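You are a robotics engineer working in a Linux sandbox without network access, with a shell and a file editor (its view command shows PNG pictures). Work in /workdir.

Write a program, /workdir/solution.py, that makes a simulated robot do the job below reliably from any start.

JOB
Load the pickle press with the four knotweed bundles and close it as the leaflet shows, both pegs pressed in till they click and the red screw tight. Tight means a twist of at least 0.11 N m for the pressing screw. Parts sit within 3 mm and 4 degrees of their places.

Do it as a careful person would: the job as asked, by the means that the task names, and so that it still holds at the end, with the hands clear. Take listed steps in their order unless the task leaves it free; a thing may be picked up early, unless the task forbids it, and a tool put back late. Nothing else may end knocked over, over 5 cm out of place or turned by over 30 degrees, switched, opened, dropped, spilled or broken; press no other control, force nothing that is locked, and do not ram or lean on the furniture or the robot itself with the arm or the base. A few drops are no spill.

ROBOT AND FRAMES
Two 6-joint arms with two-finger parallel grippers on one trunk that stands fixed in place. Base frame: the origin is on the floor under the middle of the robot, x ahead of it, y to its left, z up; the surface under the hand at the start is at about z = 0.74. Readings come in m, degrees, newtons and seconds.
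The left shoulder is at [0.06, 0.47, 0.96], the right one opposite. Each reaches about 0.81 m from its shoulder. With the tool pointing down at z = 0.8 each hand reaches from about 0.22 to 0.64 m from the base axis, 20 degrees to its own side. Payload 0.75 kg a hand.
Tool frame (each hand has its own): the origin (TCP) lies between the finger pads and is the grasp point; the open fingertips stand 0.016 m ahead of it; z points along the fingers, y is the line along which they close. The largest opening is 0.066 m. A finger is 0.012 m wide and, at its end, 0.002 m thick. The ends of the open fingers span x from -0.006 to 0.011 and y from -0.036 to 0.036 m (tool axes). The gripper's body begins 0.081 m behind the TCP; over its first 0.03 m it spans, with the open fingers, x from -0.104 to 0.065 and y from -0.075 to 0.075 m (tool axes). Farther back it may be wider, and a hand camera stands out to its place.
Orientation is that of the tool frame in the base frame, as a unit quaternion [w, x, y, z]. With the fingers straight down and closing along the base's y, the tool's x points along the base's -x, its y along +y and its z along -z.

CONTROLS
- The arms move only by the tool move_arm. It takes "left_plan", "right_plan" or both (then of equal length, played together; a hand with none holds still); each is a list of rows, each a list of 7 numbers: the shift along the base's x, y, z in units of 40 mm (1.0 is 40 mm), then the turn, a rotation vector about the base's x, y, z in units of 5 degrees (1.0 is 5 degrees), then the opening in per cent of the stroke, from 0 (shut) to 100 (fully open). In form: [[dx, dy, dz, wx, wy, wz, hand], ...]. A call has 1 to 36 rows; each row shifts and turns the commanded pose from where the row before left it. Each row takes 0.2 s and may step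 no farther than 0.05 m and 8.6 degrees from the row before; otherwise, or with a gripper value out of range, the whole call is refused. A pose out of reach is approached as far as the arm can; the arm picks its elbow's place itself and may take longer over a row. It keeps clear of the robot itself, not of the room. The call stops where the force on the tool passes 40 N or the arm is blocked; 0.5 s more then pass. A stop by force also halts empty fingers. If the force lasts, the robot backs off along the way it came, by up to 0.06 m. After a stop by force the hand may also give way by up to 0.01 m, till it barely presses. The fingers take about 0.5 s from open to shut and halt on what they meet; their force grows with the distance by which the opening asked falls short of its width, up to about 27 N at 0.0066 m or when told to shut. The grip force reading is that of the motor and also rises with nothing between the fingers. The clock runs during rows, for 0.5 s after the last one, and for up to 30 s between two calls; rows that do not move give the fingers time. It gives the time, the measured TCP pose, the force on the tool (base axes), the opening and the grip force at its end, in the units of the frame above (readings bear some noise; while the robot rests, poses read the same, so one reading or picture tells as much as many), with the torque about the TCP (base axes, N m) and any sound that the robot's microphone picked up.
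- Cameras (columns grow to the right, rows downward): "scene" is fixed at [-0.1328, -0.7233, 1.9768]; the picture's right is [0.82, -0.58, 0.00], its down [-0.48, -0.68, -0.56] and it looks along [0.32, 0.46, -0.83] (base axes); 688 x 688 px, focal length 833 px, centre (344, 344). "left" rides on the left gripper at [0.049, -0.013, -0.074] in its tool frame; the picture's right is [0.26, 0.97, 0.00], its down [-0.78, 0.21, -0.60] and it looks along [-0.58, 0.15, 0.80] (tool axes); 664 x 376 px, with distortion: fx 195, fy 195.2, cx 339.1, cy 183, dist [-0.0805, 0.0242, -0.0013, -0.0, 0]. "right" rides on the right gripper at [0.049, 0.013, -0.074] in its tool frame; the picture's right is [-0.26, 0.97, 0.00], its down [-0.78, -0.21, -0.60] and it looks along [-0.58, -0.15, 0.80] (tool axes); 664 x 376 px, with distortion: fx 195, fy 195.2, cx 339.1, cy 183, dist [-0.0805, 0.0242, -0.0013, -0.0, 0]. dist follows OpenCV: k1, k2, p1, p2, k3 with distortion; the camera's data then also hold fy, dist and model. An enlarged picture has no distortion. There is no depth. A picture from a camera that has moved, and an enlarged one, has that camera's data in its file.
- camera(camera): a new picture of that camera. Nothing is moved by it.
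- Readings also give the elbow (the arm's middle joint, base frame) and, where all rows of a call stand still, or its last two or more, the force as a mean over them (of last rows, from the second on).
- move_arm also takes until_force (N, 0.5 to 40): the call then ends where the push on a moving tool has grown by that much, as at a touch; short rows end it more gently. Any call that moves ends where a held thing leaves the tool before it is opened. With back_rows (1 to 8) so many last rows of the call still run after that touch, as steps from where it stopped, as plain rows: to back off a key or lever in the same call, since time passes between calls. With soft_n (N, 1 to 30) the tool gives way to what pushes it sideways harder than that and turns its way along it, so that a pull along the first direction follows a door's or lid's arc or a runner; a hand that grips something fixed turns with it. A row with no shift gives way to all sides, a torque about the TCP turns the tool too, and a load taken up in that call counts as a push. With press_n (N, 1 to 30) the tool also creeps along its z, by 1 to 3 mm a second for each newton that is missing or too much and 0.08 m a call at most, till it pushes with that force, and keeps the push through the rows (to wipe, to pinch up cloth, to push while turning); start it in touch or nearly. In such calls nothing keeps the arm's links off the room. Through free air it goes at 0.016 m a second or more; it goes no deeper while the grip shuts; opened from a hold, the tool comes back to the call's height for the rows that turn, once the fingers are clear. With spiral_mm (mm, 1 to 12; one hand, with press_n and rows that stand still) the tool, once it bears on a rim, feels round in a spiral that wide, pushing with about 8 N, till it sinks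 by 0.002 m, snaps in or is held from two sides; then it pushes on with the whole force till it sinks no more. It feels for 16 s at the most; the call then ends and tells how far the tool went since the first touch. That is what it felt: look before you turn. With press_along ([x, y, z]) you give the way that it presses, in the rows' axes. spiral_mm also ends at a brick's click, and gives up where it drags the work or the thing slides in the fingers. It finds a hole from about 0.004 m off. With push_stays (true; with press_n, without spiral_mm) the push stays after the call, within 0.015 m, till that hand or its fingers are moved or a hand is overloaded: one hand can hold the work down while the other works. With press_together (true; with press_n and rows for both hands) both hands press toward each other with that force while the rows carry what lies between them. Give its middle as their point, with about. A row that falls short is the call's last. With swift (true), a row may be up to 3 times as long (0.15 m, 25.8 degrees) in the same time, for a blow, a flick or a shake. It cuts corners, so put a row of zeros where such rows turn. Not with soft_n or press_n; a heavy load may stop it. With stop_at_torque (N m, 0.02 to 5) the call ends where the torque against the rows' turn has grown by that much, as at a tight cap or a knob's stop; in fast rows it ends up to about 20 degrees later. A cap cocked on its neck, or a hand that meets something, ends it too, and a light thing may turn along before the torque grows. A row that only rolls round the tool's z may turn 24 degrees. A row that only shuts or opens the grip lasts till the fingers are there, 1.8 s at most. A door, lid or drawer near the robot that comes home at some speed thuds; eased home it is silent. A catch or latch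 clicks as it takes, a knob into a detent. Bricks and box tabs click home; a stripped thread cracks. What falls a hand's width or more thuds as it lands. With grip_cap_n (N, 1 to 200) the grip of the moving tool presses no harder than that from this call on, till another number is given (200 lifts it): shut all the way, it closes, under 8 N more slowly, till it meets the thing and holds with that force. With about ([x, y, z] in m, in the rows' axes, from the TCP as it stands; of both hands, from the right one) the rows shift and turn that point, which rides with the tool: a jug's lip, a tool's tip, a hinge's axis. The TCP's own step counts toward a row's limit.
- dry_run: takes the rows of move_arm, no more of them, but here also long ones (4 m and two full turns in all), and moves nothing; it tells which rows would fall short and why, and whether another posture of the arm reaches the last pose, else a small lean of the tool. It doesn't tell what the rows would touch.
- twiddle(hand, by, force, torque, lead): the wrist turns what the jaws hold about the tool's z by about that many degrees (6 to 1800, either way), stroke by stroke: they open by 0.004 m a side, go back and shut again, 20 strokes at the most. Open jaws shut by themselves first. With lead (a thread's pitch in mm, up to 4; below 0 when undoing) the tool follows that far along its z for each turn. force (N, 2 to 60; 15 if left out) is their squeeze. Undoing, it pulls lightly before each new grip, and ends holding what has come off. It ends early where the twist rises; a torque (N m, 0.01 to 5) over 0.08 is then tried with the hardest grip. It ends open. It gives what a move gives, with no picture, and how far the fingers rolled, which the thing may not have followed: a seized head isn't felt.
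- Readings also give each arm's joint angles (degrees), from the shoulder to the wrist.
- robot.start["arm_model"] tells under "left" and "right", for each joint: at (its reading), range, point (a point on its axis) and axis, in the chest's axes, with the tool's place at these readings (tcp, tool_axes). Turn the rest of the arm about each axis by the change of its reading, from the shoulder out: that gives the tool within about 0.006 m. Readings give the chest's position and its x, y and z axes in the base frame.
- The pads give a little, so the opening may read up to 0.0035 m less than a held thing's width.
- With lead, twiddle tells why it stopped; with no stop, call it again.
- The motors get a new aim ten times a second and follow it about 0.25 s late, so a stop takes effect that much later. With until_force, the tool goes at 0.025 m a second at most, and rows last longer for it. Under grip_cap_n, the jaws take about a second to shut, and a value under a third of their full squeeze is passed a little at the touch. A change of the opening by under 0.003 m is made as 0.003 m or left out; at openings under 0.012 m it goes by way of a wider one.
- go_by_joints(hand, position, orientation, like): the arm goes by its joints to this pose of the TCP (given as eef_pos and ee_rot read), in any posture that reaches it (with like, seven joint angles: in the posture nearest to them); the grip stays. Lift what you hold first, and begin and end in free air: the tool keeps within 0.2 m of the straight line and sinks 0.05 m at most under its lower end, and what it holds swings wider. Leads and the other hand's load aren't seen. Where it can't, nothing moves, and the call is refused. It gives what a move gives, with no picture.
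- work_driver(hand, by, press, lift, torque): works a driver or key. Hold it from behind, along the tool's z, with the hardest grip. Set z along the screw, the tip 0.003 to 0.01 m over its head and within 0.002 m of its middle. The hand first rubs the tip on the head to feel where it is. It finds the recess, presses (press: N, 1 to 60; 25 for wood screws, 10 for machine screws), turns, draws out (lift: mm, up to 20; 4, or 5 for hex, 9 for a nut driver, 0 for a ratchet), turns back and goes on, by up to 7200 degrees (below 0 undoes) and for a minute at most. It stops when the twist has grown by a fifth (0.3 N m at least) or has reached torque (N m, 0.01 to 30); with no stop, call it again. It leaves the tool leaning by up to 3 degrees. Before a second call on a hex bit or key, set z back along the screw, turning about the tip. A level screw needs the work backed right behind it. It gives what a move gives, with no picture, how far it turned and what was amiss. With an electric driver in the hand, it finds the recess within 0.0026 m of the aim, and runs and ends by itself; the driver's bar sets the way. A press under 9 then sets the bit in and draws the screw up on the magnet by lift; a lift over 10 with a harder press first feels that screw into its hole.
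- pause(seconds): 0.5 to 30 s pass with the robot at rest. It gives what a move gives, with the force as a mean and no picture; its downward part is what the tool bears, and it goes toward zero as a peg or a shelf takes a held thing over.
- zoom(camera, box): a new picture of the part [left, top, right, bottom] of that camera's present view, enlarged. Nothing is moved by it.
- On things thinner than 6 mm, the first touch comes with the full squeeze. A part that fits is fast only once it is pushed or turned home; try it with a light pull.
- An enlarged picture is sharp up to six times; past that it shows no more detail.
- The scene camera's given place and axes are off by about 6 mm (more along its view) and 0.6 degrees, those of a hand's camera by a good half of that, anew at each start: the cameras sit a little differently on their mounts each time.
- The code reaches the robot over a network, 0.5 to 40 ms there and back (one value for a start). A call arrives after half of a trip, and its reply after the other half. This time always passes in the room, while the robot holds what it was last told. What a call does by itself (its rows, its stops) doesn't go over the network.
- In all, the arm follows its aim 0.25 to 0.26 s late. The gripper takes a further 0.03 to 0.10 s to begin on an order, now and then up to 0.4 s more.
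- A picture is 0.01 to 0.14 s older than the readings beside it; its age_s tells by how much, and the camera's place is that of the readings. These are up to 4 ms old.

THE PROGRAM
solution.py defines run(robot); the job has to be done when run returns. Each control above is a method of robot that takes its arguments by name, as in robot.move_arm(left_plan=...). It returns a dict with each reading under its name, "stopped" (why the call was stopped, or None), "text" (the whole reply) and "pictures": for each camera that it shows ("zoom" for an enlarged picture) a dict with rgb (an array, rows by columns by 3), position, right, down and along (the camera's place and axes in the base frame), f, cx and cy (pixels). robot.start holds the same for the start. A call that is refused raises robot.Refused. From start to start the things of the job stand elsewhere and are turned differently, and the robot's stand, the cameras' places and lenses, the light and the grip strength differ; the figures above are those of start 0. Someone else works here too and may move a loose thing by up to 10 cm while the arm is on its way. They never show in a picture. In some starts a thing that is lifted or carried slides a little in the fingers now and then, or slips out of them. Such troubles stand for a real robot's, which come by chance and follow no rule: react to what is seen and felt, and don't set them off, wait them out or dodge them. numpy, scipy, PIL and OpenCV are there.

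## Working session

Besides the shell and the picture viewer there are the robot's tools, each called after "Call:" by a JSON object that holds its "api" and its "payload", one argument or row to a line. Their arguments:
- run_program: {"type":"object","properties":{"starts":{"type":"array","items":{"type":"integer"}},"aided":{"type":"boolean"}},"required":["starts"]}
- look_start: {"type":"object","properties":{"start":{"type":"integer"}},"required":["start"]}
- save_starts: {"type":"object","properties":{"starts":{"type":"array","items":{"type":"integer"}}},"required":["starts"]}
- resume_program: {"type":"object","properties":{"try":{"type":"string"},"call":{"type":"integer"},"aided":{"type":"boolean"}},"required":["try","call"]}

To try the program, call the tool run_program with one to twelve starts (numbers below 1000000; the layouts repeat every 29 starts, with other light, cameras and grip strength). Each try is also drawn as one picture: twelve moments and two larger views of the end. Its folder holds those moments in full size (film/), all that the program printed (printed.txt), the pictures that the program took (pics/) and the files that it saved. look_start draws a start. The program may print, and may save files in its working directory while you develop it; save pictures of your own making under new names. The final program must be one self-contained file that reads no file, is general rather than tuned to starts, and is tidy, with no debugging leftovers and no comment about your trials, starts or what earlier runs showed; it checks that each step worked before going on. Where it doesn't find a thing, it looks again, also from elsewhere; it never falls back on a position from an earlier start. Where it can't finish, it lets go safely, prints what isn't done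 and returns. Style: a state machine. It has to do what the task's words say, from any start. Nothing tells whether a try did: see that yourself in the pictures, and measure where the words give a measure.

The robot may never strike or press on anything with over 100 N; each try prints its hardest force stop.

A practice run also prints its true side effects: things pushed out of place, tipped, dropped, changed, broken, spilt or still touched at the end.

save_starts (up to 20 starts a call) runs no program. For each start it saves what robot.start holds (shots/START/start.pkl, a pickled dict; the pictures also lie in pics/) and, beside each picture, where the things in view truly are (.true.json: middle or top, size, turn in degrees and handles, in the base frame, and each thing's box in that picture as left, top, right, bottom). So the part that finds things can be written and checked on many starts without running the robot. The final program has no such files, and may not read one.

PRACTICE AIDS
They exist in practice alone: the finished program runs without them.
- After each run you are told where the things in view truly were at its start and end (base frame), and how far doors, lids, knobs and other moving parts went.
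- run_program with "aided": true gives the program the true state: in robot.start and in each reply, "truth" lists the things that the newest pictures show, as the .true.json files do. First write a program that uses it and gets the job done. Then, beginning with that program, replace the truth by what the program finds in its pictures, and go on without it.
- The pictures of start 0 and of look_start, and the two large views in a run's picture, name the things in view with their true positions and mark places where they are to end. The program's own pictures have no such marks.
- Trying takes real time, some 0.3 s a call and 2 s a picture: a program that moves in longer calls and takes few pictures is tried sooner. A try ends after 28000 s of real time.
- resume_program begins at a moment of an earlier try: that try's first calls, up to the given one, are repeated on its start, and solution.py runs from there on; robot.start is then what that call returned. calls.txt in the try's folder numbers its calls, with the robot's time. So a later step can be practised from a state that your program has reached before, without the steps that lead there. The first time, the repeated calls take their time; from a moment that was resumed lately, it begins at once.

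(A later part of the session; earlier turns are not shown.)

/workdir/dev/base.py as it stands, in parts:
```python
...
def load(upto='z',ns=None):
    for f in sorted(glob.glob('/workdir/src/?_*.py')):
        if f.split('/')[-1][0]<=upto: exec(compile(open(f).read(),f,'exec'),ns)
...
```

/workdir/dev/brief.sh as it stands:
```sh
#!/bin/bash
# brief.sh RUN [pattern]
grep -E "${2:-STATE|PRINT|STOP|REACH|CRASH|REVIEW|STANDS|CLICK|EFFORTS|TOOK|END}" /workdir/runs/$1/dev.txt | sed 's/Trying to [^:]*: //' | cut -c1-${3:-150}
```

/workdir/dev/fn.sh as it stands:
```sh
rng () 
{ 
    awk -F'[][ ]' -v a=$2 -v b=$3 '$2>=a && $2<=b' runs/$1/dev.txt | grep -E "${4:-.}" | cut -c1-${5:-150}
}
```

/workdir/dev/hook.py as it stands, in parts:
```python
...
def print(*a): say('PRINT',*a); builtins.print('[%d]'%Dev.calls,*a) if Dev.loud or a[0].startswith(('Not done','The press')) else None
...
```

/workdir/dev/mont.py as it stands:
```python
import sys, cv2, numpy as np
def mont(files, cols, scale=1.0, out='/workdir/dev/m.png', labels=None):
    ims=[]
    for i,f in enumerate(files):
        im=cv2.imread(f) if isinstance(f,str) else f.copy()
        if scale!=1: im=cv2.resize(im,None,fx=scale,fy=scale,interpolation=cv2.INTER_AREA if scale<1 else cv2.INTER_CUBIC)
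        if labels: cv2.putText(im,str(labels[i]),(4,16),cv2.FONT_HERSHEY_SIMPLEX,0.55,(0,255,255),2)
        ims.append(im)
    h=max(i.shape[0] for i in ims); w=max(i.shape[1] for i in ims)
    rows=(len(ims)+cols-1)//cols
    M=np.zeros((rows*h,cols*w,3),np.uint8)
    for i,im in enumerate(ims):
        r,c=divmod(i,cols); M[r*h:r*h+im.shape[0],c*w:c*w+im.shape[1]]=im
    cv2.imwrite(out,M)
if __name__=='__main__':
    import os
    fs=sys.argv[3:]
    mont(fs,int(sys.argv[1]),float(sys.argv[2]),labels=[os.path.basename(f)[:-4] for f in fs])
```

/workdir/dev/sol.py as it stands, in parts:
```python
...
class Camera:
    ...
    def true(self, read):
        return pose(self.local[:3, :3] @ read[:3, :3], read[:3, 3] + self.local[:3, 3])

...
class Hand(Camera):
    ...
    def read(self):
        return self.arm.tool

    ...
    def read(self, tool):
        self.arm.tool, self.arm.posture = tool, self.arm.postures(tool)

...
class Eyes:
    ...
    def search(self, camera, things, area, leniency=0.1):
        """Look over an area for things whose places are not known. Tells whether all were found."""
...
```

View /workdir/dev/m.png

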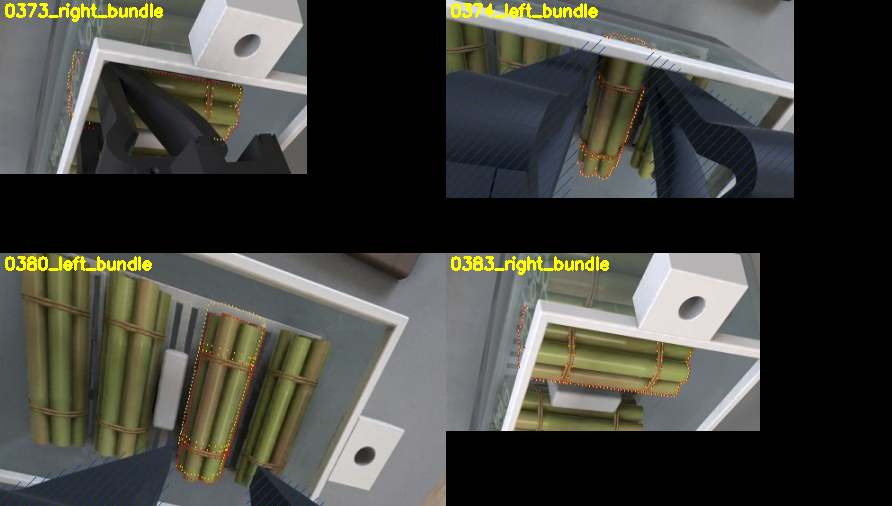

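```bash
cd /workdir; cat > dev/rel.py <<'EOF'
import sys,re,glob
for f in sorted(glob.glob('/workdir/runs/%s*/dev.txt'%sys.argv[1])):
    L=open(f).read().split('\n'); took=sight=None; lines=[]
    for l in L:
        if 'TOOK bundle' in l: took=l.split('TOOK bundle')[1]
        if 'SIGHT bundle' in l: sight=l; lines=[]
        if ' line ' in l or 'settle' in l: lines.append(l)
        if 'settle' in l: st=l
        if 'REVIEW' in l and 'bundle' in l:
            g=lambda s:re.search(r'TRUE (\[.*?\] yaw \S+)',s).group(1)
            print(f.split('/')[-2][4:],l.split()[0],took.replace('yaw lean roll','')[:22],'|',re.search(r'bundle (\[.*?\])',sight).group(1),g(sight),'->',g(l),re.search(r'lag (\[.*?\])',lines[0]).group(1) if lines else '')
EOF
python3 dev/rel.py 051 | sed 's/  */ /g'
```

```text
start1 [290 left -90 -16 -23 cos | [62.1 -2.3 22.9] [61. -1.1 25. ] yaw 0 -> [59. -1. 22.] yaw 0 [ 0.3 -0.5 5. ]
start1 [396 left 90 16 -23 cost | [-59.9 -4.9 28. ] [-60.1 -5. 30. ] yaw 1 -> [-61.1 -4.9 22. ] yaw 2 [ 2.7 -2.2 7.1]
start1 [433 right 90 -16 -23 cos | [-60.5 0.1 24.5] [-60. -1. 26.] yaw 0 -> [-60. -1. 22.] yaw 0 [1.1 0.6 6.5]
start1 [584 left 90 -8 0 cost 4. | [23. -0.3 31.5] [22. -1. 33.] yaw 1 -> [23. -1.4 22. ] yaw 2 [-0.3 -0.9 4.6]
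start1 [734 left -90 -24 0 cost | [-23.6 0.1 29. ] [-25. -0.6 30. ] yaw -1 -> [-25. 0.4 22. ] yaw 1 [-1.1 -0.6 4.9]
start10 [200 left -90 0 23 cost 3 | [61. -0.5 28. ] [61.1 1.3 28. ] yaw 2 -> [62.1 1.3 22. ] yaw 2 [ 1.3 -1.5 5.8]
start10 [270 left -90 8 -23 cost | [-60.6 0.3 25.6] [-60.1 -0.2 28. ] yaw 2 -> [-61.1 -0.3 22. ] yaw 3 [ 1. -1.5 4.4]
start10 [404 left 90 0 0 cost 2.0 | [22.4 2.6 29.5] [20.8 4.1 32. ] yaw 0 -> [20.8 4.1 22. ] yaw 0 [ 0.4 -1.9 5.6]
start10 [444 left 90 0 0 cost 4.5 | [23.3 -1.3 22.9] [19.8 4.7 31. ] yaw 0 -> [19.8 4.7 22. ] yaw 0 [ 0.3 -1. 3.6]
start10 [481 left 90 -8 0 cost 4. | [22.9 0.9 23.1] [20.9 2.7 28. ] yaw 1 -> [19.9 2.7 22. ] yaw 1 [ 0.2 -0.3 5.9]
start3 [171 left -90 -8 -23 cost | [60.3 -0.2 23.9] [59.3 -0.2 26. ] yaw 1 -> [58.5 1.9 22. ] yaw 1 [ 0.1 -1.4 5. ]
start3 [256 left -90 8 -23 cost | [-59.8 -2.2 28.3] [-60.3 -1.8 27. ] yaw 2 -> [-62.2 0.4 22. ] yaw 3 [ 2.1 -0.7 5.5]
start3 [320 left 90 0 0 cost 2.1 | [21.8 -0.1 25.2] [21.1 0.2 26. ] yaw 0 -> [24.1 -0.1 22. ] yaw -1 [-1. 1.1 3. ]
start3 [383 left -90 8 0 cost 1. | [-24. -0.5 25.6] [-25.2 -0.8 25. ] yaw 0 -> [-25.8 3.3 22. ] yaw 0 [-0.1 -0.6 4.6]
start3 [424 left 90 8 0 cost 3.1 | [-23.8 -0.2 25.6] [-25.8 3.8 32. ] yaw 2 -> [-25.7 4.8 22. ] yaw 1 [-0.1 -0.5 3.9]
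start3 [493 left 90 8 0 cost 5.8 | [-23.5 0.6 25.3] [-25.8 3.8 32. ] yaw 2 -> [-25.7 4.8 22. ] yaw 1 [-1.8 -0.2 2. ]
start3 [535 left 90 8 0 cost 3.0 | [-25.3 0.8 24.8] [-26.9 2.4 28. ] yaw 0 -> [-24.9 3.3 22. ] yaw 0 [-0.4 0.4 2.9]
start3 [569 left 90 0 0 cost 4.5 | [-23.5 0.3 25.2] [-25.8 5.4 32. ] yaw 2 -> [-25.8 5.4 22. ] yaw 0 [-1.5 -2.3 4.2]
start9 [220 left 90 0 23 cost 2. | [60.5 -0.1 24.6] [59.8 -0.6 25. ] yaw 0 -> [60.7 -0.2 22. ] yaw 1 [ 0.3 -1.5 4.1]
start9 [282 left 90 0 -23 cost 3 | [-60.6 -0.3 25.2] [-61.7 -0.1 25. ] yaw 1 -> [-59.1 -1.3 22. ] yaw 2 [0.6 0. 3.1]
start9 [348 left -90 0 0 cost 2. | [23. 0.9 24.6] [23.1 0.9 26. ] yaw 1 -> [21.8 1.5 22. ] yaw 2 [0.4 0.4 4.4]
start9 [402 left 90 0 0 cost 5.4 | [-23.2 0.1 25. ] [-23.2 2.2 28. ] yaw 1 -> [-24.4 2.8 22. ] yaw 2 [-0.4 0.7 2.3]
start9 [449 left 90 0 0 cost 3.1 | [-24.3 -0.5 22.4] [-23.8 0.9 24. ] yaw 0 -> [-23.8 0.9 22. ] yaw 0 [-0.3 -0.8 3.4]
```

```bash
cd /workdir; . dev/fn.sh; rng 051_start3 384 424 . 150 | grep -v travel | sed 's/  */ /g'
```

```text
[386 602] measure left bundle span 23/10 match 0.87 mk 0.96 shown 0.86 surp 1.3 [ 6.9 0. -2.9 -1.6 -2. -1.1] err [ 6.7 0.3 -3.4] yaw -1.3
[387 602] measure left bundle span 9/2 match 0.85 mk 0.87 shown 0.93 surp 0.5 [ 0.9 -0.8 -1.3 -0.2 -0.2 -0.1] err [ 1.8 -0.4 -1.8] yaw -1.4
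[388 602] measure left tub span 16/8 match 0.95 mk 0.98 shown 0.97 surp 1.6 [-2.9 2.1 3.2 0.1 0.7 0.4] err [-3.2 2.6 3.3] yaw 0.1
[389 602] measure left grid span 6/2 match 0.66 mk 0.56 shown 0.40 surp 0.8 [-0.4 0.8 0.8 0. 0.1 0.2] err [-1. 2.2 0. ] yaw 0.3
[389 602] direct 3.1
[390 607] grip left 35.8 -> 35.7 0.0
[392 611] measure left bundle span 20/5 match 0.81 mk 0.89 shown 0.90 surp 1.2 [-7. -2.3 -1.1 0.4 0.4 0.2] err [-5.7 -2.1 -2.8] yaw -1.2
[393 611] measure left bundle span 3/2 match 0.80 mk 0.88 shown 0.97 surp 0.2 [-0. -0. -0.3 0.1 -0.1 0.1] err [ 1.1 0.3 -1.9] yaw -1.6
[396 617] settle left lag [-1.2 -2.7 0.4] trim [-0.5 0.4 0.2 1.1 -1.2 -0.8]
[397 617] measure left bundle span 6/2 match 0.93 mk 1.00 shown 0.90 surp 0.7 [-0.4 -0.7 -0.9 -0.1 0.4 0. ] err [ 0.7 -0.4 -2.6] yaw -1.6
[400 623] settle left lag [-0.3 0.8 -0.2] trim [-0.4 0.1 -0.6 1.2 -0.7 -0.8]
[401 625] line left [435.4 138.9 772.3] lag [-1.3 0.2 -0.3] F [-0.7 -0.8 0.8] w 35.7
[402 625] measure left bundle span 4/1 match 0.87 mk 0.97 shown 0.91 surp 0.7 [ 0.4 -0.3 -0.5 -0.2 0.4 0.1] err [ 1.6 -0. -2.2] yaw -1.3
[403 626] grip left 0.0 -> 27.9 27.1
[404 628] line left [434.5 137.9 776.1] lag [-0.1 0.8 0.3] F [-2.9 2. -2.5] w 27.9
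[405 628] measure left bundle span 4/6 match 0.70 mk 0.90 shown 0.78 surp 1.3 [ 0.7 -0.8 -0.1 -0.3 1.1 0.4] err [ 1.2 -0.4 -2.5] yaw -1.1
[405 628] refit bundle match 0.94 surp 2.1 [ 2. -4.6 -4. -3.4 1. -0.1] err [ 2.6 -4.3 -6.4] yaw -1.5
[405 628] inhand left True [-4.5 1.4 3.6 1.2 -3.2 0.1]
[405 628] TOOK bundle left yaw lean roll 90 8 0 cost 3.1
[408 634] settle left lag [-0.5 -0.1 -0.1] trim [-0.3 0.2 -0.4 1.1 -0.8 -0.6]
[409 634] measure left tub span 5/2 match 0.87 mk 0.00 shown 0.41 surp 2.5 [ 1.9 -1.3 -0.6 -0.7 -0.1 -1.2] err [ 0.2 -0.1 -0.5] yaw -0.2
[409 634] refit tub match 0.87 surp 2.5 [ 1.9 -1.3 -0.6 -0.7 -0.1 -1.2] err [ 0.2 -0.1 -0.5] yaw -0.2
[410 634] measure left grid span 3/1 match 0.78 mk 0.28 shown 0.33 surp 5.1 [-1.7 3.9 4. 0. 0.2 -0.5] err [-1.6 4.8 3.3] yaw -0.8
[410 634] refit grid match 0.94 surp 1.3 [ 0.5 -4. -1.8 3.3 0.4 -0.4] err [ 0.6 -3.1 -2.5] yaw -0.7
[411 634] measure left bundle span 4/2 match 0.92 mk 0.93 shown 0.70 surp 0.6 [ 0.2 -0.1 -0.5 0.2 0.2 -0.2] err [ 0.8 -2.5 -5.8] yaw -1.5
[411 634] inhand left True [-4.5 1.4 3.8 1.3 -3. 0.3]
[411 634] SIGHT bundle [-24.3 1.1 24.3] yaw 1.0 tilt 0.8 TRUE [-25.8 3.8 30. ] yaw 3 tilt 6
[415 644] settle left lag [ 0.6 0.2 -1.7] trim [-0.3 0.3 -0.2 1.1 -0.9 -0.9]
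[416 644] measure left tub span 3/1 match 0.93 mk 0.00 shown 0.42 surp 1.3 [ 0.2 -0.1 0.4 -0. -0. -0.4] err [-0.9 0.4 0.5] yaw 0.2
[417 644] measure left grid span 5/2 match 0.94 mk 0.25 shown 0.23 surp 1.9 [ 0.1 -0.5 1.2 1.6 0.4 -0.2] err [ 0.5 -3.4 -1.1] yaw -0.7
[418 644] measure left bundle span 4/2 match 0.93 mk 0.93 shown 0.70 surp 0.3 [ 0.1 -0.1 -0. -0. 0.1 -0.1] err [ 1.2 -3.6 -6.3] yaw -1.6
[418 644] inhand left True [-4.6 1.5 3.8 1.4 -3.1 0.4]
[418 644] SIGHT bundle [-23.8 -0.2 25.6] yaw -0.1 tilt 0.7 TRUE [-25.8 3.8 32. ] yaw 2 tilt 5
[419 646] grip left 33.0 -> 32.7 0.1
[420 648] line left [431.6 130.6 824.3] lag [-0.1 -0.5 3.9] F [ 1.2 -1.5 -3.7] w 32.7
[422 650] measure left tub span 4/2 match 0.89 mk 1.00 shown 0.61 surp 0.7 [ 0.2 0.4 0.4 0. 0.1 -0.3] err [-0.9 0.9 0.5] yaw 0.2
[423 650] measure left grid span 5/2 match 0.55 mk 0.33 shown 0.09 surp 1.3 [-0.6 1. 1.2 1.1 0.3 0.2] err [-0.1 -1.6 0.5] yaw -0.6
[423 650] refit grid match 0.92 surp 2.5 [-1.3 7.6 6.6 -4.1 -2.4 0.3] err [-0.9 5. 5.9] yaw -0.6
[424 650] measure left bundle span 5/5 match 0.98 mk 0.97 shown 0.78 surp 3.8 [-2.4 5.2 -0.7 -0.2 0. 0.6] err [-1.1 0.9 -0.9] yaw -0.2
[424 650] REVIEW False bundle [-25.7 4.6 21.4] yaw 0.5 tilt 0.2 TRUE [-25.7 4.8 22. ] yaw 1 tilt 0
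[424 650] ALL G(0.1 1.0 4 y1 t0) B(-64.1 0.5 22 y0 t0) B(-25.7 4.8 22 y1 t0) B(23.1 0.4 22 y0 t0) B(59.3 1.9 22 y1 t0)
[424 650] PRINT Trying to lay the four bundles on the grid: the bundle does not sit in its place
[424 650] STATE BUNDLES t 828 cpu 277
```

```bash
cd /workdir; . dev/fn.sh; rng 051_start10 272 404 'SIGHT|inhand|refit bundle|TOOK|PRINT|lowered|UNSEEN' 150 | sed 's/  */ /g' | cut -c1-110; cd runs; python3 - <<'EOF'
import glob,re
out=[]
for s in (3,9,10):
    L=open(f'051_start{s}/dev.txt').read().split('\n')
    for l in L:
        if 'TOOK bundle' in l:
            n=int(l[1:].split()[0])
            c=[f for f in glob.glob(f'051_start{s}/v/*_bundle.jpg') if n-14<=int(f.split('/')[-1][:4])<=n-6]
            if c: out.append(sorted(c)[0])
print(len(out)); open('/tmp/l','w').write(' '.join(out[:12]))
EOF
python3 /workdir/dev/mont.py 4 1.0 $(cat /tmp/l)
```

```text
[286 492] inhand left True [-1.7 0.2 0.2 0.8 -0.6 -0.2]
[286 492] TOOK bundle left yaw lean roll 90 0 0 cost 2.0
[297 505] inhand right True [ 0.1 0. 1.2 -0.9 4.8 -0.1]
[298 505] refit bundle match 0.88 surp 1.6 [ 1.5 -5. -6.4 -2.5 0.6 -0.9] err [10.2 -8.5 -7.2] yaw 0.2
[298 505] inhand left True [-4.7 0.7 7.2 -0.4 2.2 0.5]
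[298 505] SIGHT bundle [26.3 -3.4 86.9] yaw 1.4 tilt 6.8 TRUE [23.9 2.7 93. ] yaw 2 tilt 8
[298 505] PRINT Trying to lay the four bundles on the grid: the bundle has slid in the fingers
[300 510] inhand left True [-5. 0.8 7.5 -0.2 2.1 0.6]
[312 522] refit bundle match 0.85 surp 1.5 [ 1.8 7.2 3. 4.1 -1.1 1.1] err [11.5 -1.1 -3.2] yaw 0.8
[312 522] inhand right True [ 6.1 0.1 -4.4 -1. 4.1 -0.9]
[313 522] inhand left True [ 4.9 -0.3 -4. -0.6 3.2 -0.2]
[313 522] SIGHT bundle [ 23.8 5.8 100.6] yaw 1.0 tilt 3.0 TRUE [ 22.6 6.6 102. ] yaw 2 tilt 3
[313 522] PRINT Trying to lay the four bundles on the grid: the bundle has slid in the fingers
[314 522] inhand left True [ 4.4 -0.2 -3.4 -0.4 3. -0.2]
[326 535] inhand right True [ 1.1 -0. -0.7 -0.6 0.5 -0.1]
[327 535] refit bundle match 0.88 surp 1.2 [ 0. -6.1 -4. -3.7 0.4 -0.4] err [ 9.7 -8.5 -6.2] yaw -0.1
[327 535] inhand left True [-4.5 0.2 3.4 -0.4 -3.1 0.3]
[327 535] SIGHT bundle [23.6 -2.7 91.7] yaw 0.0 tilt 3.1 TRUE [21.8 3.5 97. ] yaw 1 tilt 1
[327 535] PRINT Trying to lay the four bundles on the grid: the bundle has slid in the fingers
[328 535] inhand left True [-4.7 0.3 3.8 -0.3 -3.2 0.3]
[340 549] inhand right True [ 3.8 -0.1 -3.2 -0.1 2.4 0.2]
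[341 549] inhand left True [ 3.7 -0.2 -2.8 -0.1 2.4 0.2]
[341 549] SIGHT bundle [23.6 4.8 99. ] yaw 0.9 tilt 2.2 TRUE [ 22.6 6.6 101. ] yaw 2 tilt 4
[349 558] inhand right True [ 4.4 -0.2 -3.7 -0.3 2.5 0.2]
[350 558] inhand left True [ 4.2 -0.2 -3.6 -0.3 2.5 0.2]
[350 558] SIGHT bundle [24.2 0.9 87.1] yaw -0.1 tilt 0.5 TRUE [22.9 2.6 89. ] yaw 1 tilt 2
[350 558] PRINT Trying to lay the four bundles on the grid: the bundle has slid in the fingers
[352 563] inhand left True [ 4. -0.1 -3.6 -0.3 2.4 0.2]
[363 571] inhand right True [ 1.3 -0. -0.8 -0.3 0.8 -0.1]
[364 571] inhand left True [ 0.8 -0. -0.6 -0.3 0.7 -0.1]
[364 571] SIGHT bundle [23.5 1.2 95.1] yaw 1.1 tilt 0.9 TRUE [22.9 1.6 96. ] yaw 2 tilt 2
[367 579] lowered 14.0
[372 579] inhand right True [ 0.9 0. -0.8 -0.7 0.7 -0.1]
[373 579] refit bundle match 0.95 surp 1.1 [-0. -5.7 -4.6 -2.8 0.6 -0.1] err [ 8.3 -8.4 -5.9] yaw 0.3
[373 579] inhand left True [-4.2 0.2 4. -0.2 -2.1 -0. ]
[373 579] SIGHT bundle [24.8 -5.8 35. ] yaw 1.0 tilt 2.4 TRUE [23.9 2.7 42. ] yaw 1 tilt 2
[379 586] UNSEEN left grid
[380 586] refit bundle match 0.68 surp 3.3 [ 1.5 6.3 0.2 0.6 0.3 -0.5] err [11. -1.4 -5.6] yaw 0.2
[380 586] inhand right True [-1.1 -0.1 0.8 0.2 -1.5 0.3]
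[381 586] inhand left True [-1.4 -0.2 1.3 0.3 -1.3 0.2]
[381 586] SIGHT bundle [22.2 2.8 31.4] yaw -0.7 tilt 1.2 TRUE [20.8 5.1 35. ] yaw -1 tilt 4
[386 592] UNSEEN left grid
[387 592] refit bundle match 0.86 surp 1.2 [ 0.8 3.8 -0.3 3.3 -0.8 1.4] err [ 8.9 -0.9 -2.5] yaw 1.7
[387 592] inhand right True [ 1.7 -0.2 0.3 -0.4 2. -1.1]
[388 592] refit bundle match 0.90 surp 1.4 [ 0.4 -6.3 -3.5 -4.3 0.3 -1.1] err [ 9.4 -8. -5.1] yaw 0.6
[388 592] inhand left True [-4.2 0.3 3.7 -0.2 -2.3 -0.1]
[388 592] SIGHT bundle [22.9 -2.6 25. ] yaw 0.4 tilt 0.8 TRUE [20.9 3.1 30. ] yaw 0 tilt 3
[393 599] UNSEEN left grid
[394 599] refit bundle match 0.69 surp 2.9 [ 1.1 5.3 0.2 0.8 0.7 -0.6] err [10.7 -1.5 -5.2] yaw -0.1
[394 599] inhand right True [-1.5 -0. 1. 0.6 -1.5 0.3]
[395 599] inhand left True [-1.9 -0.1 1.5 0.7 -1.5 0.2]
[395 599] SIGHT bundle [22.4 2.6 29.5] yaw -0.3 tilt 1.6 TRUE [20.8 4.1 32. ] yaw 0 tilt 4
[404 608] PRINT Trying to lay the four bundles on the grid: the bundle does not sit in its place
18
```

View /workdir/dev/m.png

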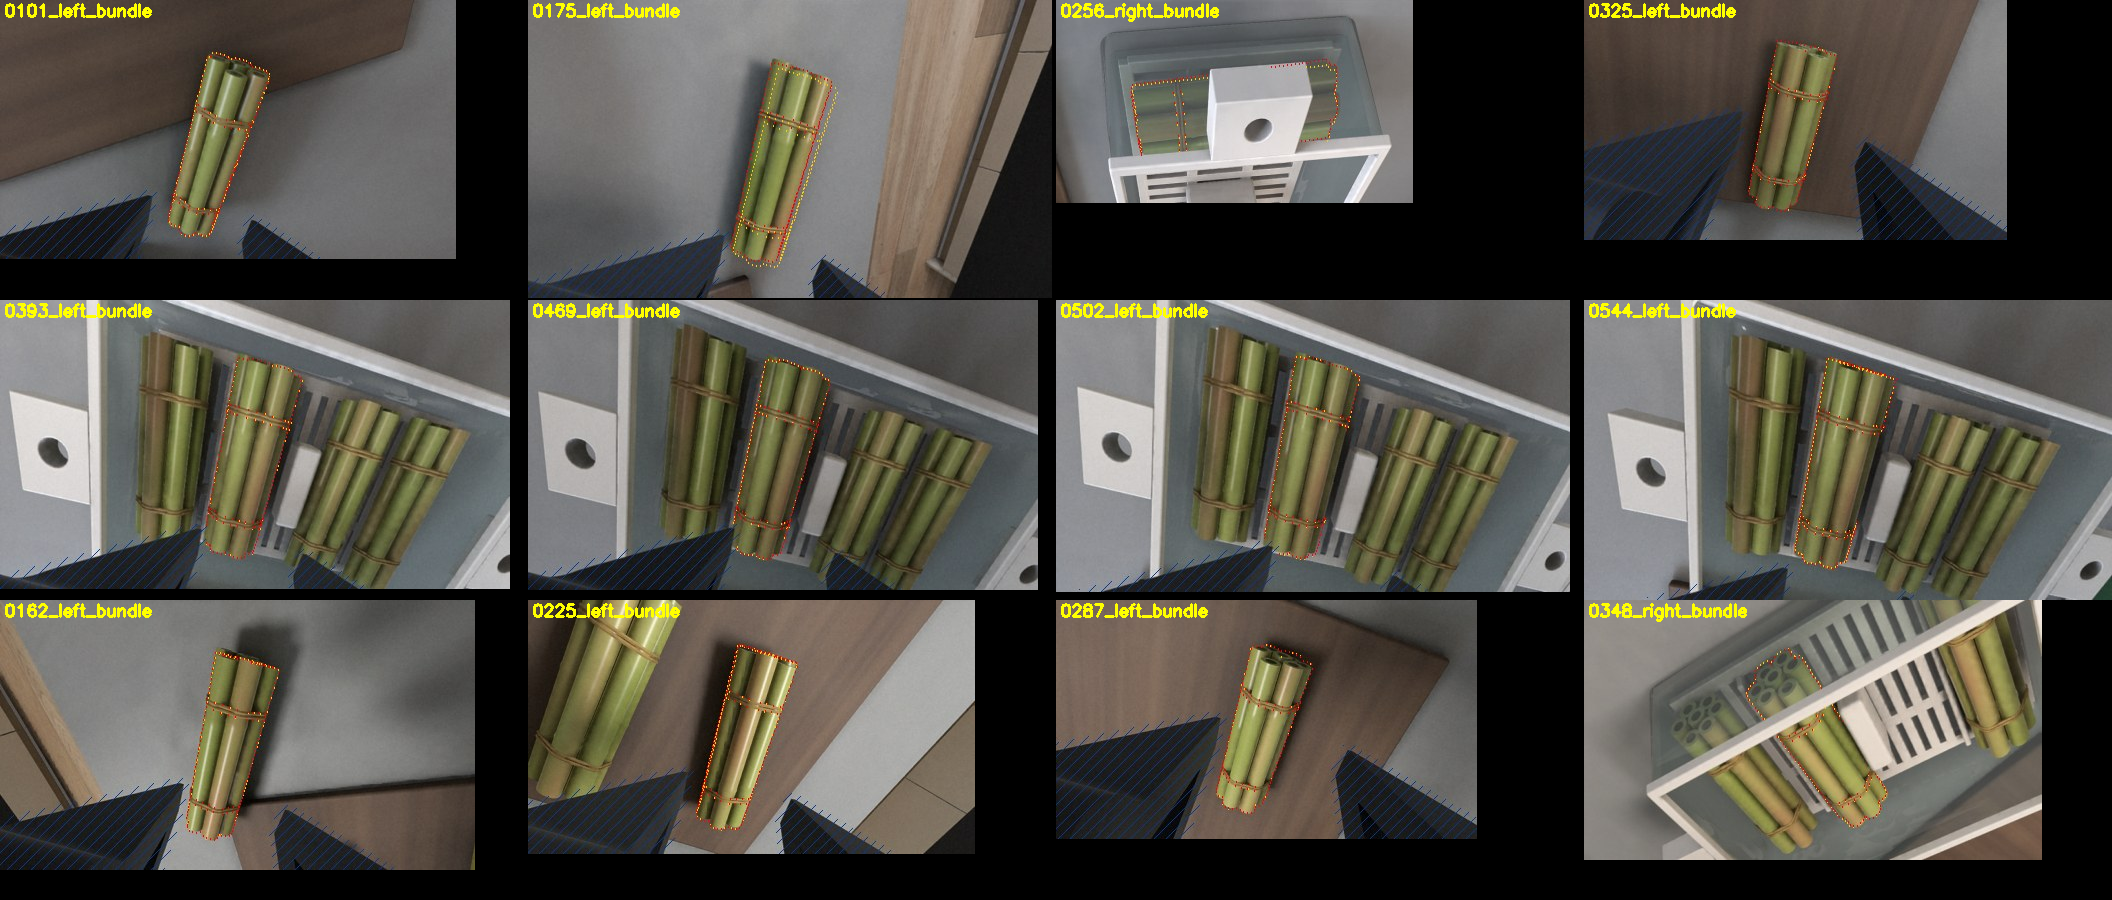

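```bash
cd /workdir; . dev/fn.sh; dev/brief.sh 051_start9 'ALL'; rng 051_start6 30 174 'EFFORT|TOOK|SIGHT|line|lowered|PRINT|direct|relay|UNSEEN|refit|FOUND' 140 | sed 's/  */ /g' | head -50
```

```text
[157 195] ALL G(-1.6 1.5 4 y0 t0)
[220 301] ALL G(-2.0 2.5 4 y0 t0) B(60.7 -0.2 22 y1 t0)
[282 402] ALL G(-0.7 1.9 4 y0 t0) B(63.0 -0.5 22 y1 t0) B(-59.1 -1.3 22 y2 t0)
[348 520] ALL G(-0.7 1.9 4 y0 t0) B(63.0 -0.5 22 y1 t0) B(-59.5 -0.4 22 y2 t0) B(21.8 1.5 22 y2 t0)
[402 610] ALL G(-0.7 1.9 4 y0 t0) B(63.0 -0.5 22 y1 t0) B(-59.5 -0.4 22 y2 t0) B(21.8 1.5 22 y2 t0) B(-24.4 2.8 22 y2 t0)
[449 680] ALL G(1.2 2.6 4 y0 t0) B(63.9 -0.2 22 y1 t0) B(-58.5 -0.0 22 y2 t0) B(23.7 2.2 22 y2 t0) B(-23.8 0.9 22 y0 t0)
[510 779] ALL G(1.5 1.6 4 y0 t0) B(65.2 -0.7 22 y1 t0) B(-58.2 -1.0 22 y2 t0) B(24.0 1.3 22 y2 t0) B(-23.4 -0.0 22 y0 t0) P(-1.3 0.6 36 y0 t0)
[38 12] FOUND scene plate [ 0.45 -0.13 0.75] err [ 7.2 -4. 0.5] yaw 0.1
[39 12] FOUND scene screw [ 0.34 -0.38 0.76] err [11.2 -0.5 -6.8] yaw -0.4
[49 12] FOUND scene peg [ 0.48 -0.38 0.76] err [ 2. -0.5 0. ] yaw 0.4
[50 12] FOUND scene peg [ 0.41 -0.47 0.75] err [ 2.1 -8.1 0.3] yaw -89.0
[62 49] FOUND left grid [0.45 0.26 0.74] err [-9.6 -5.4 -8. ] yaw -3.4
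[63 49] FOUND left bundle [0.62 0.47 0.75] err [ -2.1 -15.8 -0.5] yaw -3.3
[64 49] FOUND left bundle [0.48 0.38 0.76] err [-2.8 -5.5 -4.6] yaw -2.5
[65 49] FOUND left bundle [0.43 0.39 0.75] err [-1. -3.3 -8.3] yaw -3.9
[78 59] FOUND left bundle [0.35 0.47 0.75] err [-12.1 -0.7 -6.3] yaw -1.2
[78 59] EFFORTS 119.2 60.6 [0.37 0.17] 143.0 now [0.49 0.07] 91.0 372
[78 59] direct 1.0
[87 91] line left [437.4 64.2 802.9] lag [ 0.5 -0.5 -0.7] F [-3.4 3. 1.5] w 25.8
[90 96] line left [434.8 65.9 815.8] lag [ 3. -2.6 11.2] F [ 0.6 -1.5 -7.6] w 3.8
[91 96] TOOK tub left yaw lean roll 180 -9 0 cost 1.0
[91 96] direct 0.2
[97 106] line left [341.3 126. 813. ] lag [ 0.4 -0. -1.1] F [-0.3 0. 1.9] w 3.8
[98 108] line left [341.7 125.1 810.9] lag [ 0. 0.9 -3. ] F [-0.1 -1. 2.9] w 3.8
[98 108] lowered 7.0
[99 110] line left [341.8 126.8 832.9] lag [-0.1 -0.8 3. ] F [-0.6 0. -6.9] w 3.8
[99 110] PRINT Trying to stand the tub within easy reach: the tub met something on the way down
[99 110] EFFORTS 58.8 58.8 [0.37 0.17] 143.0 now [0.37 0.17] 143.0 366
[100 110] direct 2.4
[106 128] line left [289.5 172.5 813.2] lag [ 0.5 0.4 -1.4] F [-0.3 -0.3 1.9] w 3.8
[107 130] line left [288.6 171.8 809.4] lag [ 1.4 1.1 -1.6] F [-0.8 0.2 3.2] w 3.8
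[108 131] line left [288.6 171. 807.8] lag [ 1.4 1.9 -4. ] F [-2.8 2.9 11.8] w 3.8
[108 131] lowered 4.0
[110 134] line left [290.8 177.2 850.4] lag [-1.5 0.9 -1.6] F [-0.2 -0.7 -4.2] w 7.2
[112 137] refit tub match 0.96 surp 2.2 [ 8.4 2.5 6.4 -0.9 -6.6 0.7] err [13.3 -5.5 -0.6] yaw -0.2
[112 137] direct 0.4
[122 161] line left [459.1 266.9 766.4] lag [ 0.3 -0.7 0.2] F [ 0.8 -0.8 2.4] w 32.3
[125 164] line left [456.4 266.9 787.3] lag [2.5 0.2 4.1] F [ 0.2 -0.8 -5.3] w 11.0
[126 164] TOOK grid left yaw lean roll 90 9 0 cost 0.4
[126 164] direct 0.2
[128 168] refit tub match 0.97 surp 3.1 [-12.9 3.2 8.7 0.2 -13.3 2.9] err [ 4.6 -3.8 -6.1] yaw 2.5
[129 174] line left [452.9 278.5 865.2] lag [-0.9 0.4 1.2] F [ 0.7 -1.8 -3. ] w 11.0
[131 180] refit tub match 0.99 surp 2.8 [-4.7 7.4 -8.2 0.2 8.3 7.9] err [ 5. -5.7 -9. ] yaw -0.1
[135 187] refit tub match 0.95 surp 2.4 [-7.4 3. -7.9 -1.9 5.6 2.3] err [ -4.2 -5.9 -15.4] yaw 1.7
[138 187] SIGHT grid [ -2.5 -12.1 83.1] yaw 0.2 tilt 1.0 TRUE [-3.1 -4.9 84. ] yaw 1 tilt 7
[145 194] SIGHT grid [-1.3 -7.8 77.2] yaw 0.2 tilt 0.2 TRUE [-2. -1. 78.] yaw 1 tilt 6
[152 202] SIGHT grid [-1.6 -8. 76.9] yaw 0.0 tilt 0.2 TRUE [-2. -1. 77.] yaw 1 tilt 6
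[154 205] refit tub match 0.87 surp 0.2 [-0.1 0.2 -0.2 -0. 0. 0. ] err [ 5.1 -3.6 -8.9] yaw -0.0
[157 205] SIGHT grid [-1.3 -8.4 76.7] yaw -0.0 tilt 0.1 TRUE [-2. -2. 77.] yaw 1 tilt 6
[162 209] SIGHT grid [-0.7 -8.1 76.4] yaw -0.0 tilt 0.2 TRUE [-1. -2. 77.] yaw 1 tilt 6
[169 216] SIGHT grid [-0.6 -7.7 76.2] yaw 0.2 tilt 0.1 TRUE [-1. -1. 77.] yaw 1 tilt 6
[174 219] SIGHT grid [-1.1 -7.4 76.4] yaw -0.1 tilt 0.3 TRUE [-2. -1. 76.] yaw 0 tilt 6
[174 219] PRINT Trying to put the grid into the tub: the grid could not be lined up
```

View /workdir/runs/051_start6/film/03_115s.png

```text
The path /workdir/runs/051_start6/film/03_115s.png does not exist. Please provide a valid path.
```

```bash
cd /workdir; ls runs/051_start6/film; . dev/fn.sh; rng 051_start6 0 37 'FOUND' ; python3 dev/mont.py 3 0.9 runs/051_start6/film/0[0-2]*.png
```

```text
00_0s.png
01_28s.png
02_55s.png
03_94s.png
04_124s.png
05_157s.png
06_202s.png
07_249s.png
08_309s.png
09_424s.png
10_524s.png
11_615s.png
[16 12] FOUND scene leaflet [0.65 0.06 0.74] err [-79.7   4.   -0.5] yaw 0.8
[17 12] FOUND scene press board [ 0.46 -0.24  0.74] err [13.8 -3.1 -0. ] yaw 0.2
[20 12] FOUND scene bundle board [0.4  0.76 0.74] err [-63.6 433.7  -0. ] yaw -89.7
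[21 12] FOUND scene tub [0.49 0.07 0.74] err [ 7.5 -3.7  0. ] yaw 0.4
[26 12] FOUND scene lid [ 0.45 -0.25  0.75] err [ 9.5 -3.1  0.5] yaw 0.2
```

View /workdir/dev/m.png

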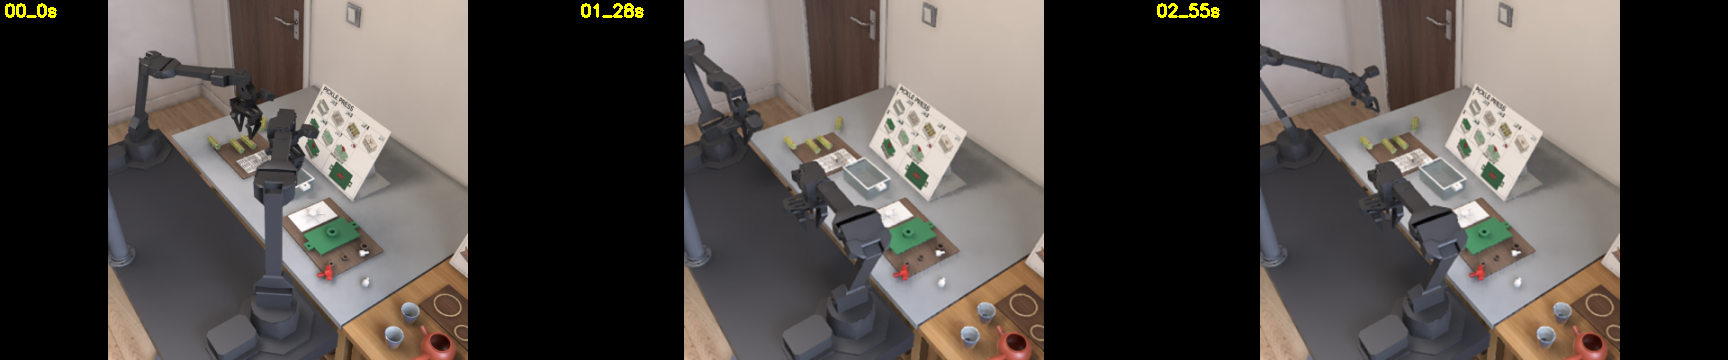

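```bash
cd /workdir; python3 - <<'EOF'
import json,glob,numpy as np
R=[]
allp={}
for s in range(29):
    d={}
    for f in glob.glob(f'shots/{s}/pics/*.true.json'):
        j=json.load(open(f)); j=j if isinstance(j,list) else j.get('things',j)
        for t in j:
            d[t['name']]=t; allp.setdefault(t['name'],[]).append(t.get('centre') or t.get('middle'))
    b,p,l=[d.get(k) for k in ('knotweed bundle board','pickle press board','pickle press leaflet')]
    if b and p: R.append([*b['centre'][:2],b['yaw'],*p['centre'][:2],p['yaw'],np.hypot(*np.subtract(b['centre'],p['centre'])[:2]),b['centre'][0]-p['centre'][0]]+(l['centre'][:2]+[l['yaw']] if l else [np.nan]*3))
R=np.array(R); np.set_printoptions(precision=3,suppress=True,linewidth=150); print(len(R)); print(np.nanmin(R,0)); print(np.nanmax(R,0))
for k,v in allp.items(): print(k,np.min(v,0),np.max(v,0))
EOF
. dev/fn.sh; rng 051_start6 17 21 | cut -c1-140; rng 051_start1 84 130 'SIGHT|line|lowered|PRINT|UNSEEN|refit|FOUND|inhand|TOOK' 140 | sed 's/  */ /g'
```

```text
29
[  0.36    0.228 -93.      0.362  -0.343 -96.      0.531  -0.019   0.631  -0.02  -95.   ]
[  0.51    0.428 -87.      0.501  -0.134 -84.      0.582   0.045   0.775   0.186 -84.   ]
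pickle press tub [ 0.365 -0.047  0.773] [0.513 0.165 0.773]
drain grid [0.36  0.118 0.759] [0.548 0.366 0.761]
knotweed bundle [0.265 0.099 0.754] [0.74  0.577 0.762]
pressing plate [ 0.346 -0.464  0.755] [ 0.524 -0.03   0.758]
pickle press lid [ 0.362 -0.359  0.761] [ 0.5   -0.15   0.761]
locking peg [ 0.273 -0.535  0.75 ] [ 0.738 -0.014  0.758]
pressing screw [ 0.31  -0.574  0.751] [ 0.674 -0.278  0.761]
knotweed bundle board [0.36  0.228 0.744] [0.51  0.428 0.744]
pickle press board [ 0.362 -0.343  0.754] [ 0.501 -0.134  0.754]
pickle press leaflet [ 0.631 -0.02   0.873] [0.775 0.186 0.873]
[17 12]  measure scene press board span 34/4 match 0.78 mk 0.00 shown 0.74 surp 0.8 [23.7 15.8 -3.  -0.3 -0.2 -1.4] err [16.3 -3.8 -3. ] yaw
[17 12] examine press board 0.05 [ 0.43 -0.25  0.74]
[17 12] FOUND scene press board [ 0.46 -0.24  0.74] err [13.8 -3.1 -0. ] yaw 0.2
[17 12] cands [0.43 0.42 0.38 0.38 0.35 0.35 0.34 0.33] t 18
[18 12]  measure scene bundle board span 30/4 match 0.29 mk 0.00 shown 0.64 surp 0.4 [16.8 17.1  1.   0.  -0.   0.3] err [-62.8 408.4   1. ]
[18 12] examine bundle board -0.59 [0.38 0.72 0.74]
[19 12]  measure scene bundle board span 30/4 match 0.52 mk 0.00 shown 0.68 surp 0.6 [16.3 17.4  1.   0.1 -0.2  1.9] err [-48.1 416.2   1. ]
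[19 12] examine bundle board -0.34 [0.4  0.73 0.74]
[20 12]  measure scene bundle board span 30/4 match 0.99 mk 0.00 shown 0.55 surp 1.0 [32.  33.7  0.2 -0.  -0.3  3.3] err [-62.7 432.6   0.2]
[20 12] examine bundle board 0.07 [0.36 0.73 0.74]
[20 12] FOUND scene bundle board [0.4  0.76 0.74] err [-63.6 433.7  -0. ] yaw -89.7
[20 12] cands [0.55 0.3  0.3  0.3  0.29 0.29 0.28 0.28] t 30
[21 12]  measure scene tub span 25/4 match 0.99 mk 1.00 shown 1.00 surp 1.0 [20.  24.4  3.2 -0.2 -0.3 -0.9] err [ 7.2 -6.5  3.2] yaw 0.4
[21 12] examine tub 0.11 [0.47 0.04 0.74]
[21 12] FOUND scene tub [0.49 0.07 0.74] err [ 7.5 -3.7  0. ] yaw 0.4
[21 12] cands [0.57 0.36 0.35 0.32 0.28] t 37
[87 108] refit tub match 0.84 surp 0.9 [-0. 0.4 -1.1 0.1 -0.1 0. ] err [-13.9 -0.7 -1.1] yaw 1.4
[88 108] refit tub match 0.81 surp 1.6 [-0.9 1.4 3.9 -0.4 0.6 -0.1] err [-14.9 0.3 3.9] yaw 1.3
[89 108] UNSEEN right grid
[89 108] inhand right False [ 0. -0. 0. 0. 0. 0.]
[90 108] inhand left True [ 0. 0. -0.7 -0.7 0.1 -0. ]
[90 108] SIGHT grid [ 0.3 -0.3 83.3] yaw 0.3 tilt 1.1 TRUE [-27. 0. 90.] yaw 0 tilt 2
[92 115] refit tub match 0.71 surp 0.5 [ 0.1 0.4 -0.7 0.1 -0. -0. ] err [-14.4 0.3 -0.7] yaw 1.7
[93 115] UNSEEN left tub
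[94 115] UNSEEN right grid
[94 115] inhand right False [ 0. 0. -0.7 -0.7 0.1 -0. ]
[95 115] inhand left True [ 0.3 -0.1 0.1 -0.3 0.2 -0.1]
[95 115] SIGHT grid [-0. -0.2 76.2] yaw -0.0 tilt 0.5 TRUE [-27. 0. 84.] yaw 0 tilt 2
[96 121] line left [389.9 -25.2 834.3] lag [-0.1 -0.5 -0.3] F [ 1.2 -0.1 1.2] w 11.0
[97 123] line left [390.2 -25.3 828.3] lag [-0.4 -0.4 -0.3] F [ 0. -0.6 1. ] w 11.0
[98 124] line left [390.7 -26.6 823.4] lag [-0.9 0.9 -3.4] F [ 0.4 -0.5 4.7] w 11.0
[98 124] lowered 51.4
[99 124] inhand left True [ 0.1 -0.1 0.1 0.1 0.2 -0.2]
[100 126] line left [392.8 -27.7 816.3] lag [ -3.1 2.2 -10.5] F [ 1.9 0. 10.2] w 12.2
[100 126] lowered 44.5
[100 126] PRINT Trying to put the grid into the tub: the grid stuck on the way down
[101 128] line left [392.1 -20.8 849.8] lag [ 0.5 -0.1 5.9] F [ 0.2 -2. -4.2] w 11.0
[102 128] inhand left True [-0.2 -0.3 -0.3 0.7 0.6 -0.3]
[104 130] refit tub match 0.82 surp 0.2 [-0.3 0.3 -0. 0.1 0. 0.1] err [-14.7 0.2 0. ] yaw 0.8
[106 134] UNSEEN left tub
[111 134] PRINT Trying to put the grid into the tub: the tub is not where it was
[119 141] FOUND scene tub [ 0.39 -0.03 0.74] err [-14.4 0.3 0. ] yaw 0.5
[120 141] inhand left True [-0.5 0.1 -1.2 -0. 0.2 0. ]
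[124 156] UNSEEN left tub
[129 156] PRINT Trying to put the grid into the tub: the tub is not where it was
```

```bash
cd /workdir; . dev/fn.sh; rng 051_start1 0 95 'tub' 150 | sed 's/  */ /g' | head -30; cd runs/051_start1/v; python3 /workdir/dev/mont.py 3 0.8 $(ls | grep tub | awk -F_ '$1<=93' | tail -9)
```

```text
[24 12] measure scene tub span 25/4 match 1.00 mk 1.00 shown 1.00 surp 0.5 [-0.5 -6. 2.4 -0.1 -0.2 0.9] err [-5.7 3.2 2.4] yaw 0.9
[24 12] examine tub 0.12 [ 0.4 -0.02 0.74]
[24 12] FOUND scene tub [ 0.4 -0.02 0.74] err [-6. 4.6 0. ] yaw 0.9
[81 94] measure right tub span 50/12 match 0.96 mk 1.00 shown 1.00 surp 1.4 [ 8.4 -15.9 -11. -3.5 -1.3 2.5] err [ 2. -13.7 -11. ] yaw 3.4
[83 102] measure left tub span 41/10 match 0.80 mk 0.00 shown 0.24 surp 2.9 [-29.9 -2.2 0.7 0. 1. 4.3] err [-32.4 -2.4 0.7] yaw 5.1
[83 102] refit tub match 0.87 surp 3.1 [-30.9 -1.7 -1.2 0.7 1.6 4.2] err [-33.4 -1.9 -1.2] yaw 5.0
[87 108] measure right tub span 7/1 match 0.84 mk 0.54 shown 0.63 surp 0.9 [-0. 0.4 -1.1 0.1 -0.1 0. ] err [-13.9 -0.7 -1.1] yaw 1.4
[87 108] refit tub match 0.84 surp 0.9 [-0. 0.4 -1.1 0.1 -0.1 0. ] err [-13.9 -0.7 -1.1] yaw 1.4
[88 108] measure left tub span 8/1 match 0.81 mk 0.00 shown 0.19 surp 1.4 [ 1.2 1.7 -0.5 0.4 -0.3 0.1] err [-12.7 0.7 -0.5] yaw 1.5
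[88 108] refit tub match 0.81 surp 1.6 [-0.9 1.4 3.9 -0.4 0.6 -0.1] err [-14.9 0.3 3.9] yaw 1.3
[92 115] measure right tub span 6/1 match 0.71 mk 0.52 shown 0.65 surp 0.5 [ 0.1 0.4 -0.7 0.1 -0. -0. ] err [-14.4 0.3 -0.7] yaw 1.7
[92 115] refit tub match 0.71 surp 0.5 [ 0.1 0.4 -0.7 0.1 -0. -0. ] err [-14.4 0.3 -0.7] yaw 1.7
[93 115] measure left tub span 3/1 match 0.66 mk 0.00 shown 0.25 surp 1.7 [ 0.6 -0.3 -1.5 -0.4 -0.2 0.1] err [-13.9 -0.3 -1.5] yaw 1.8
[93 115] UNSEEN left tub
```

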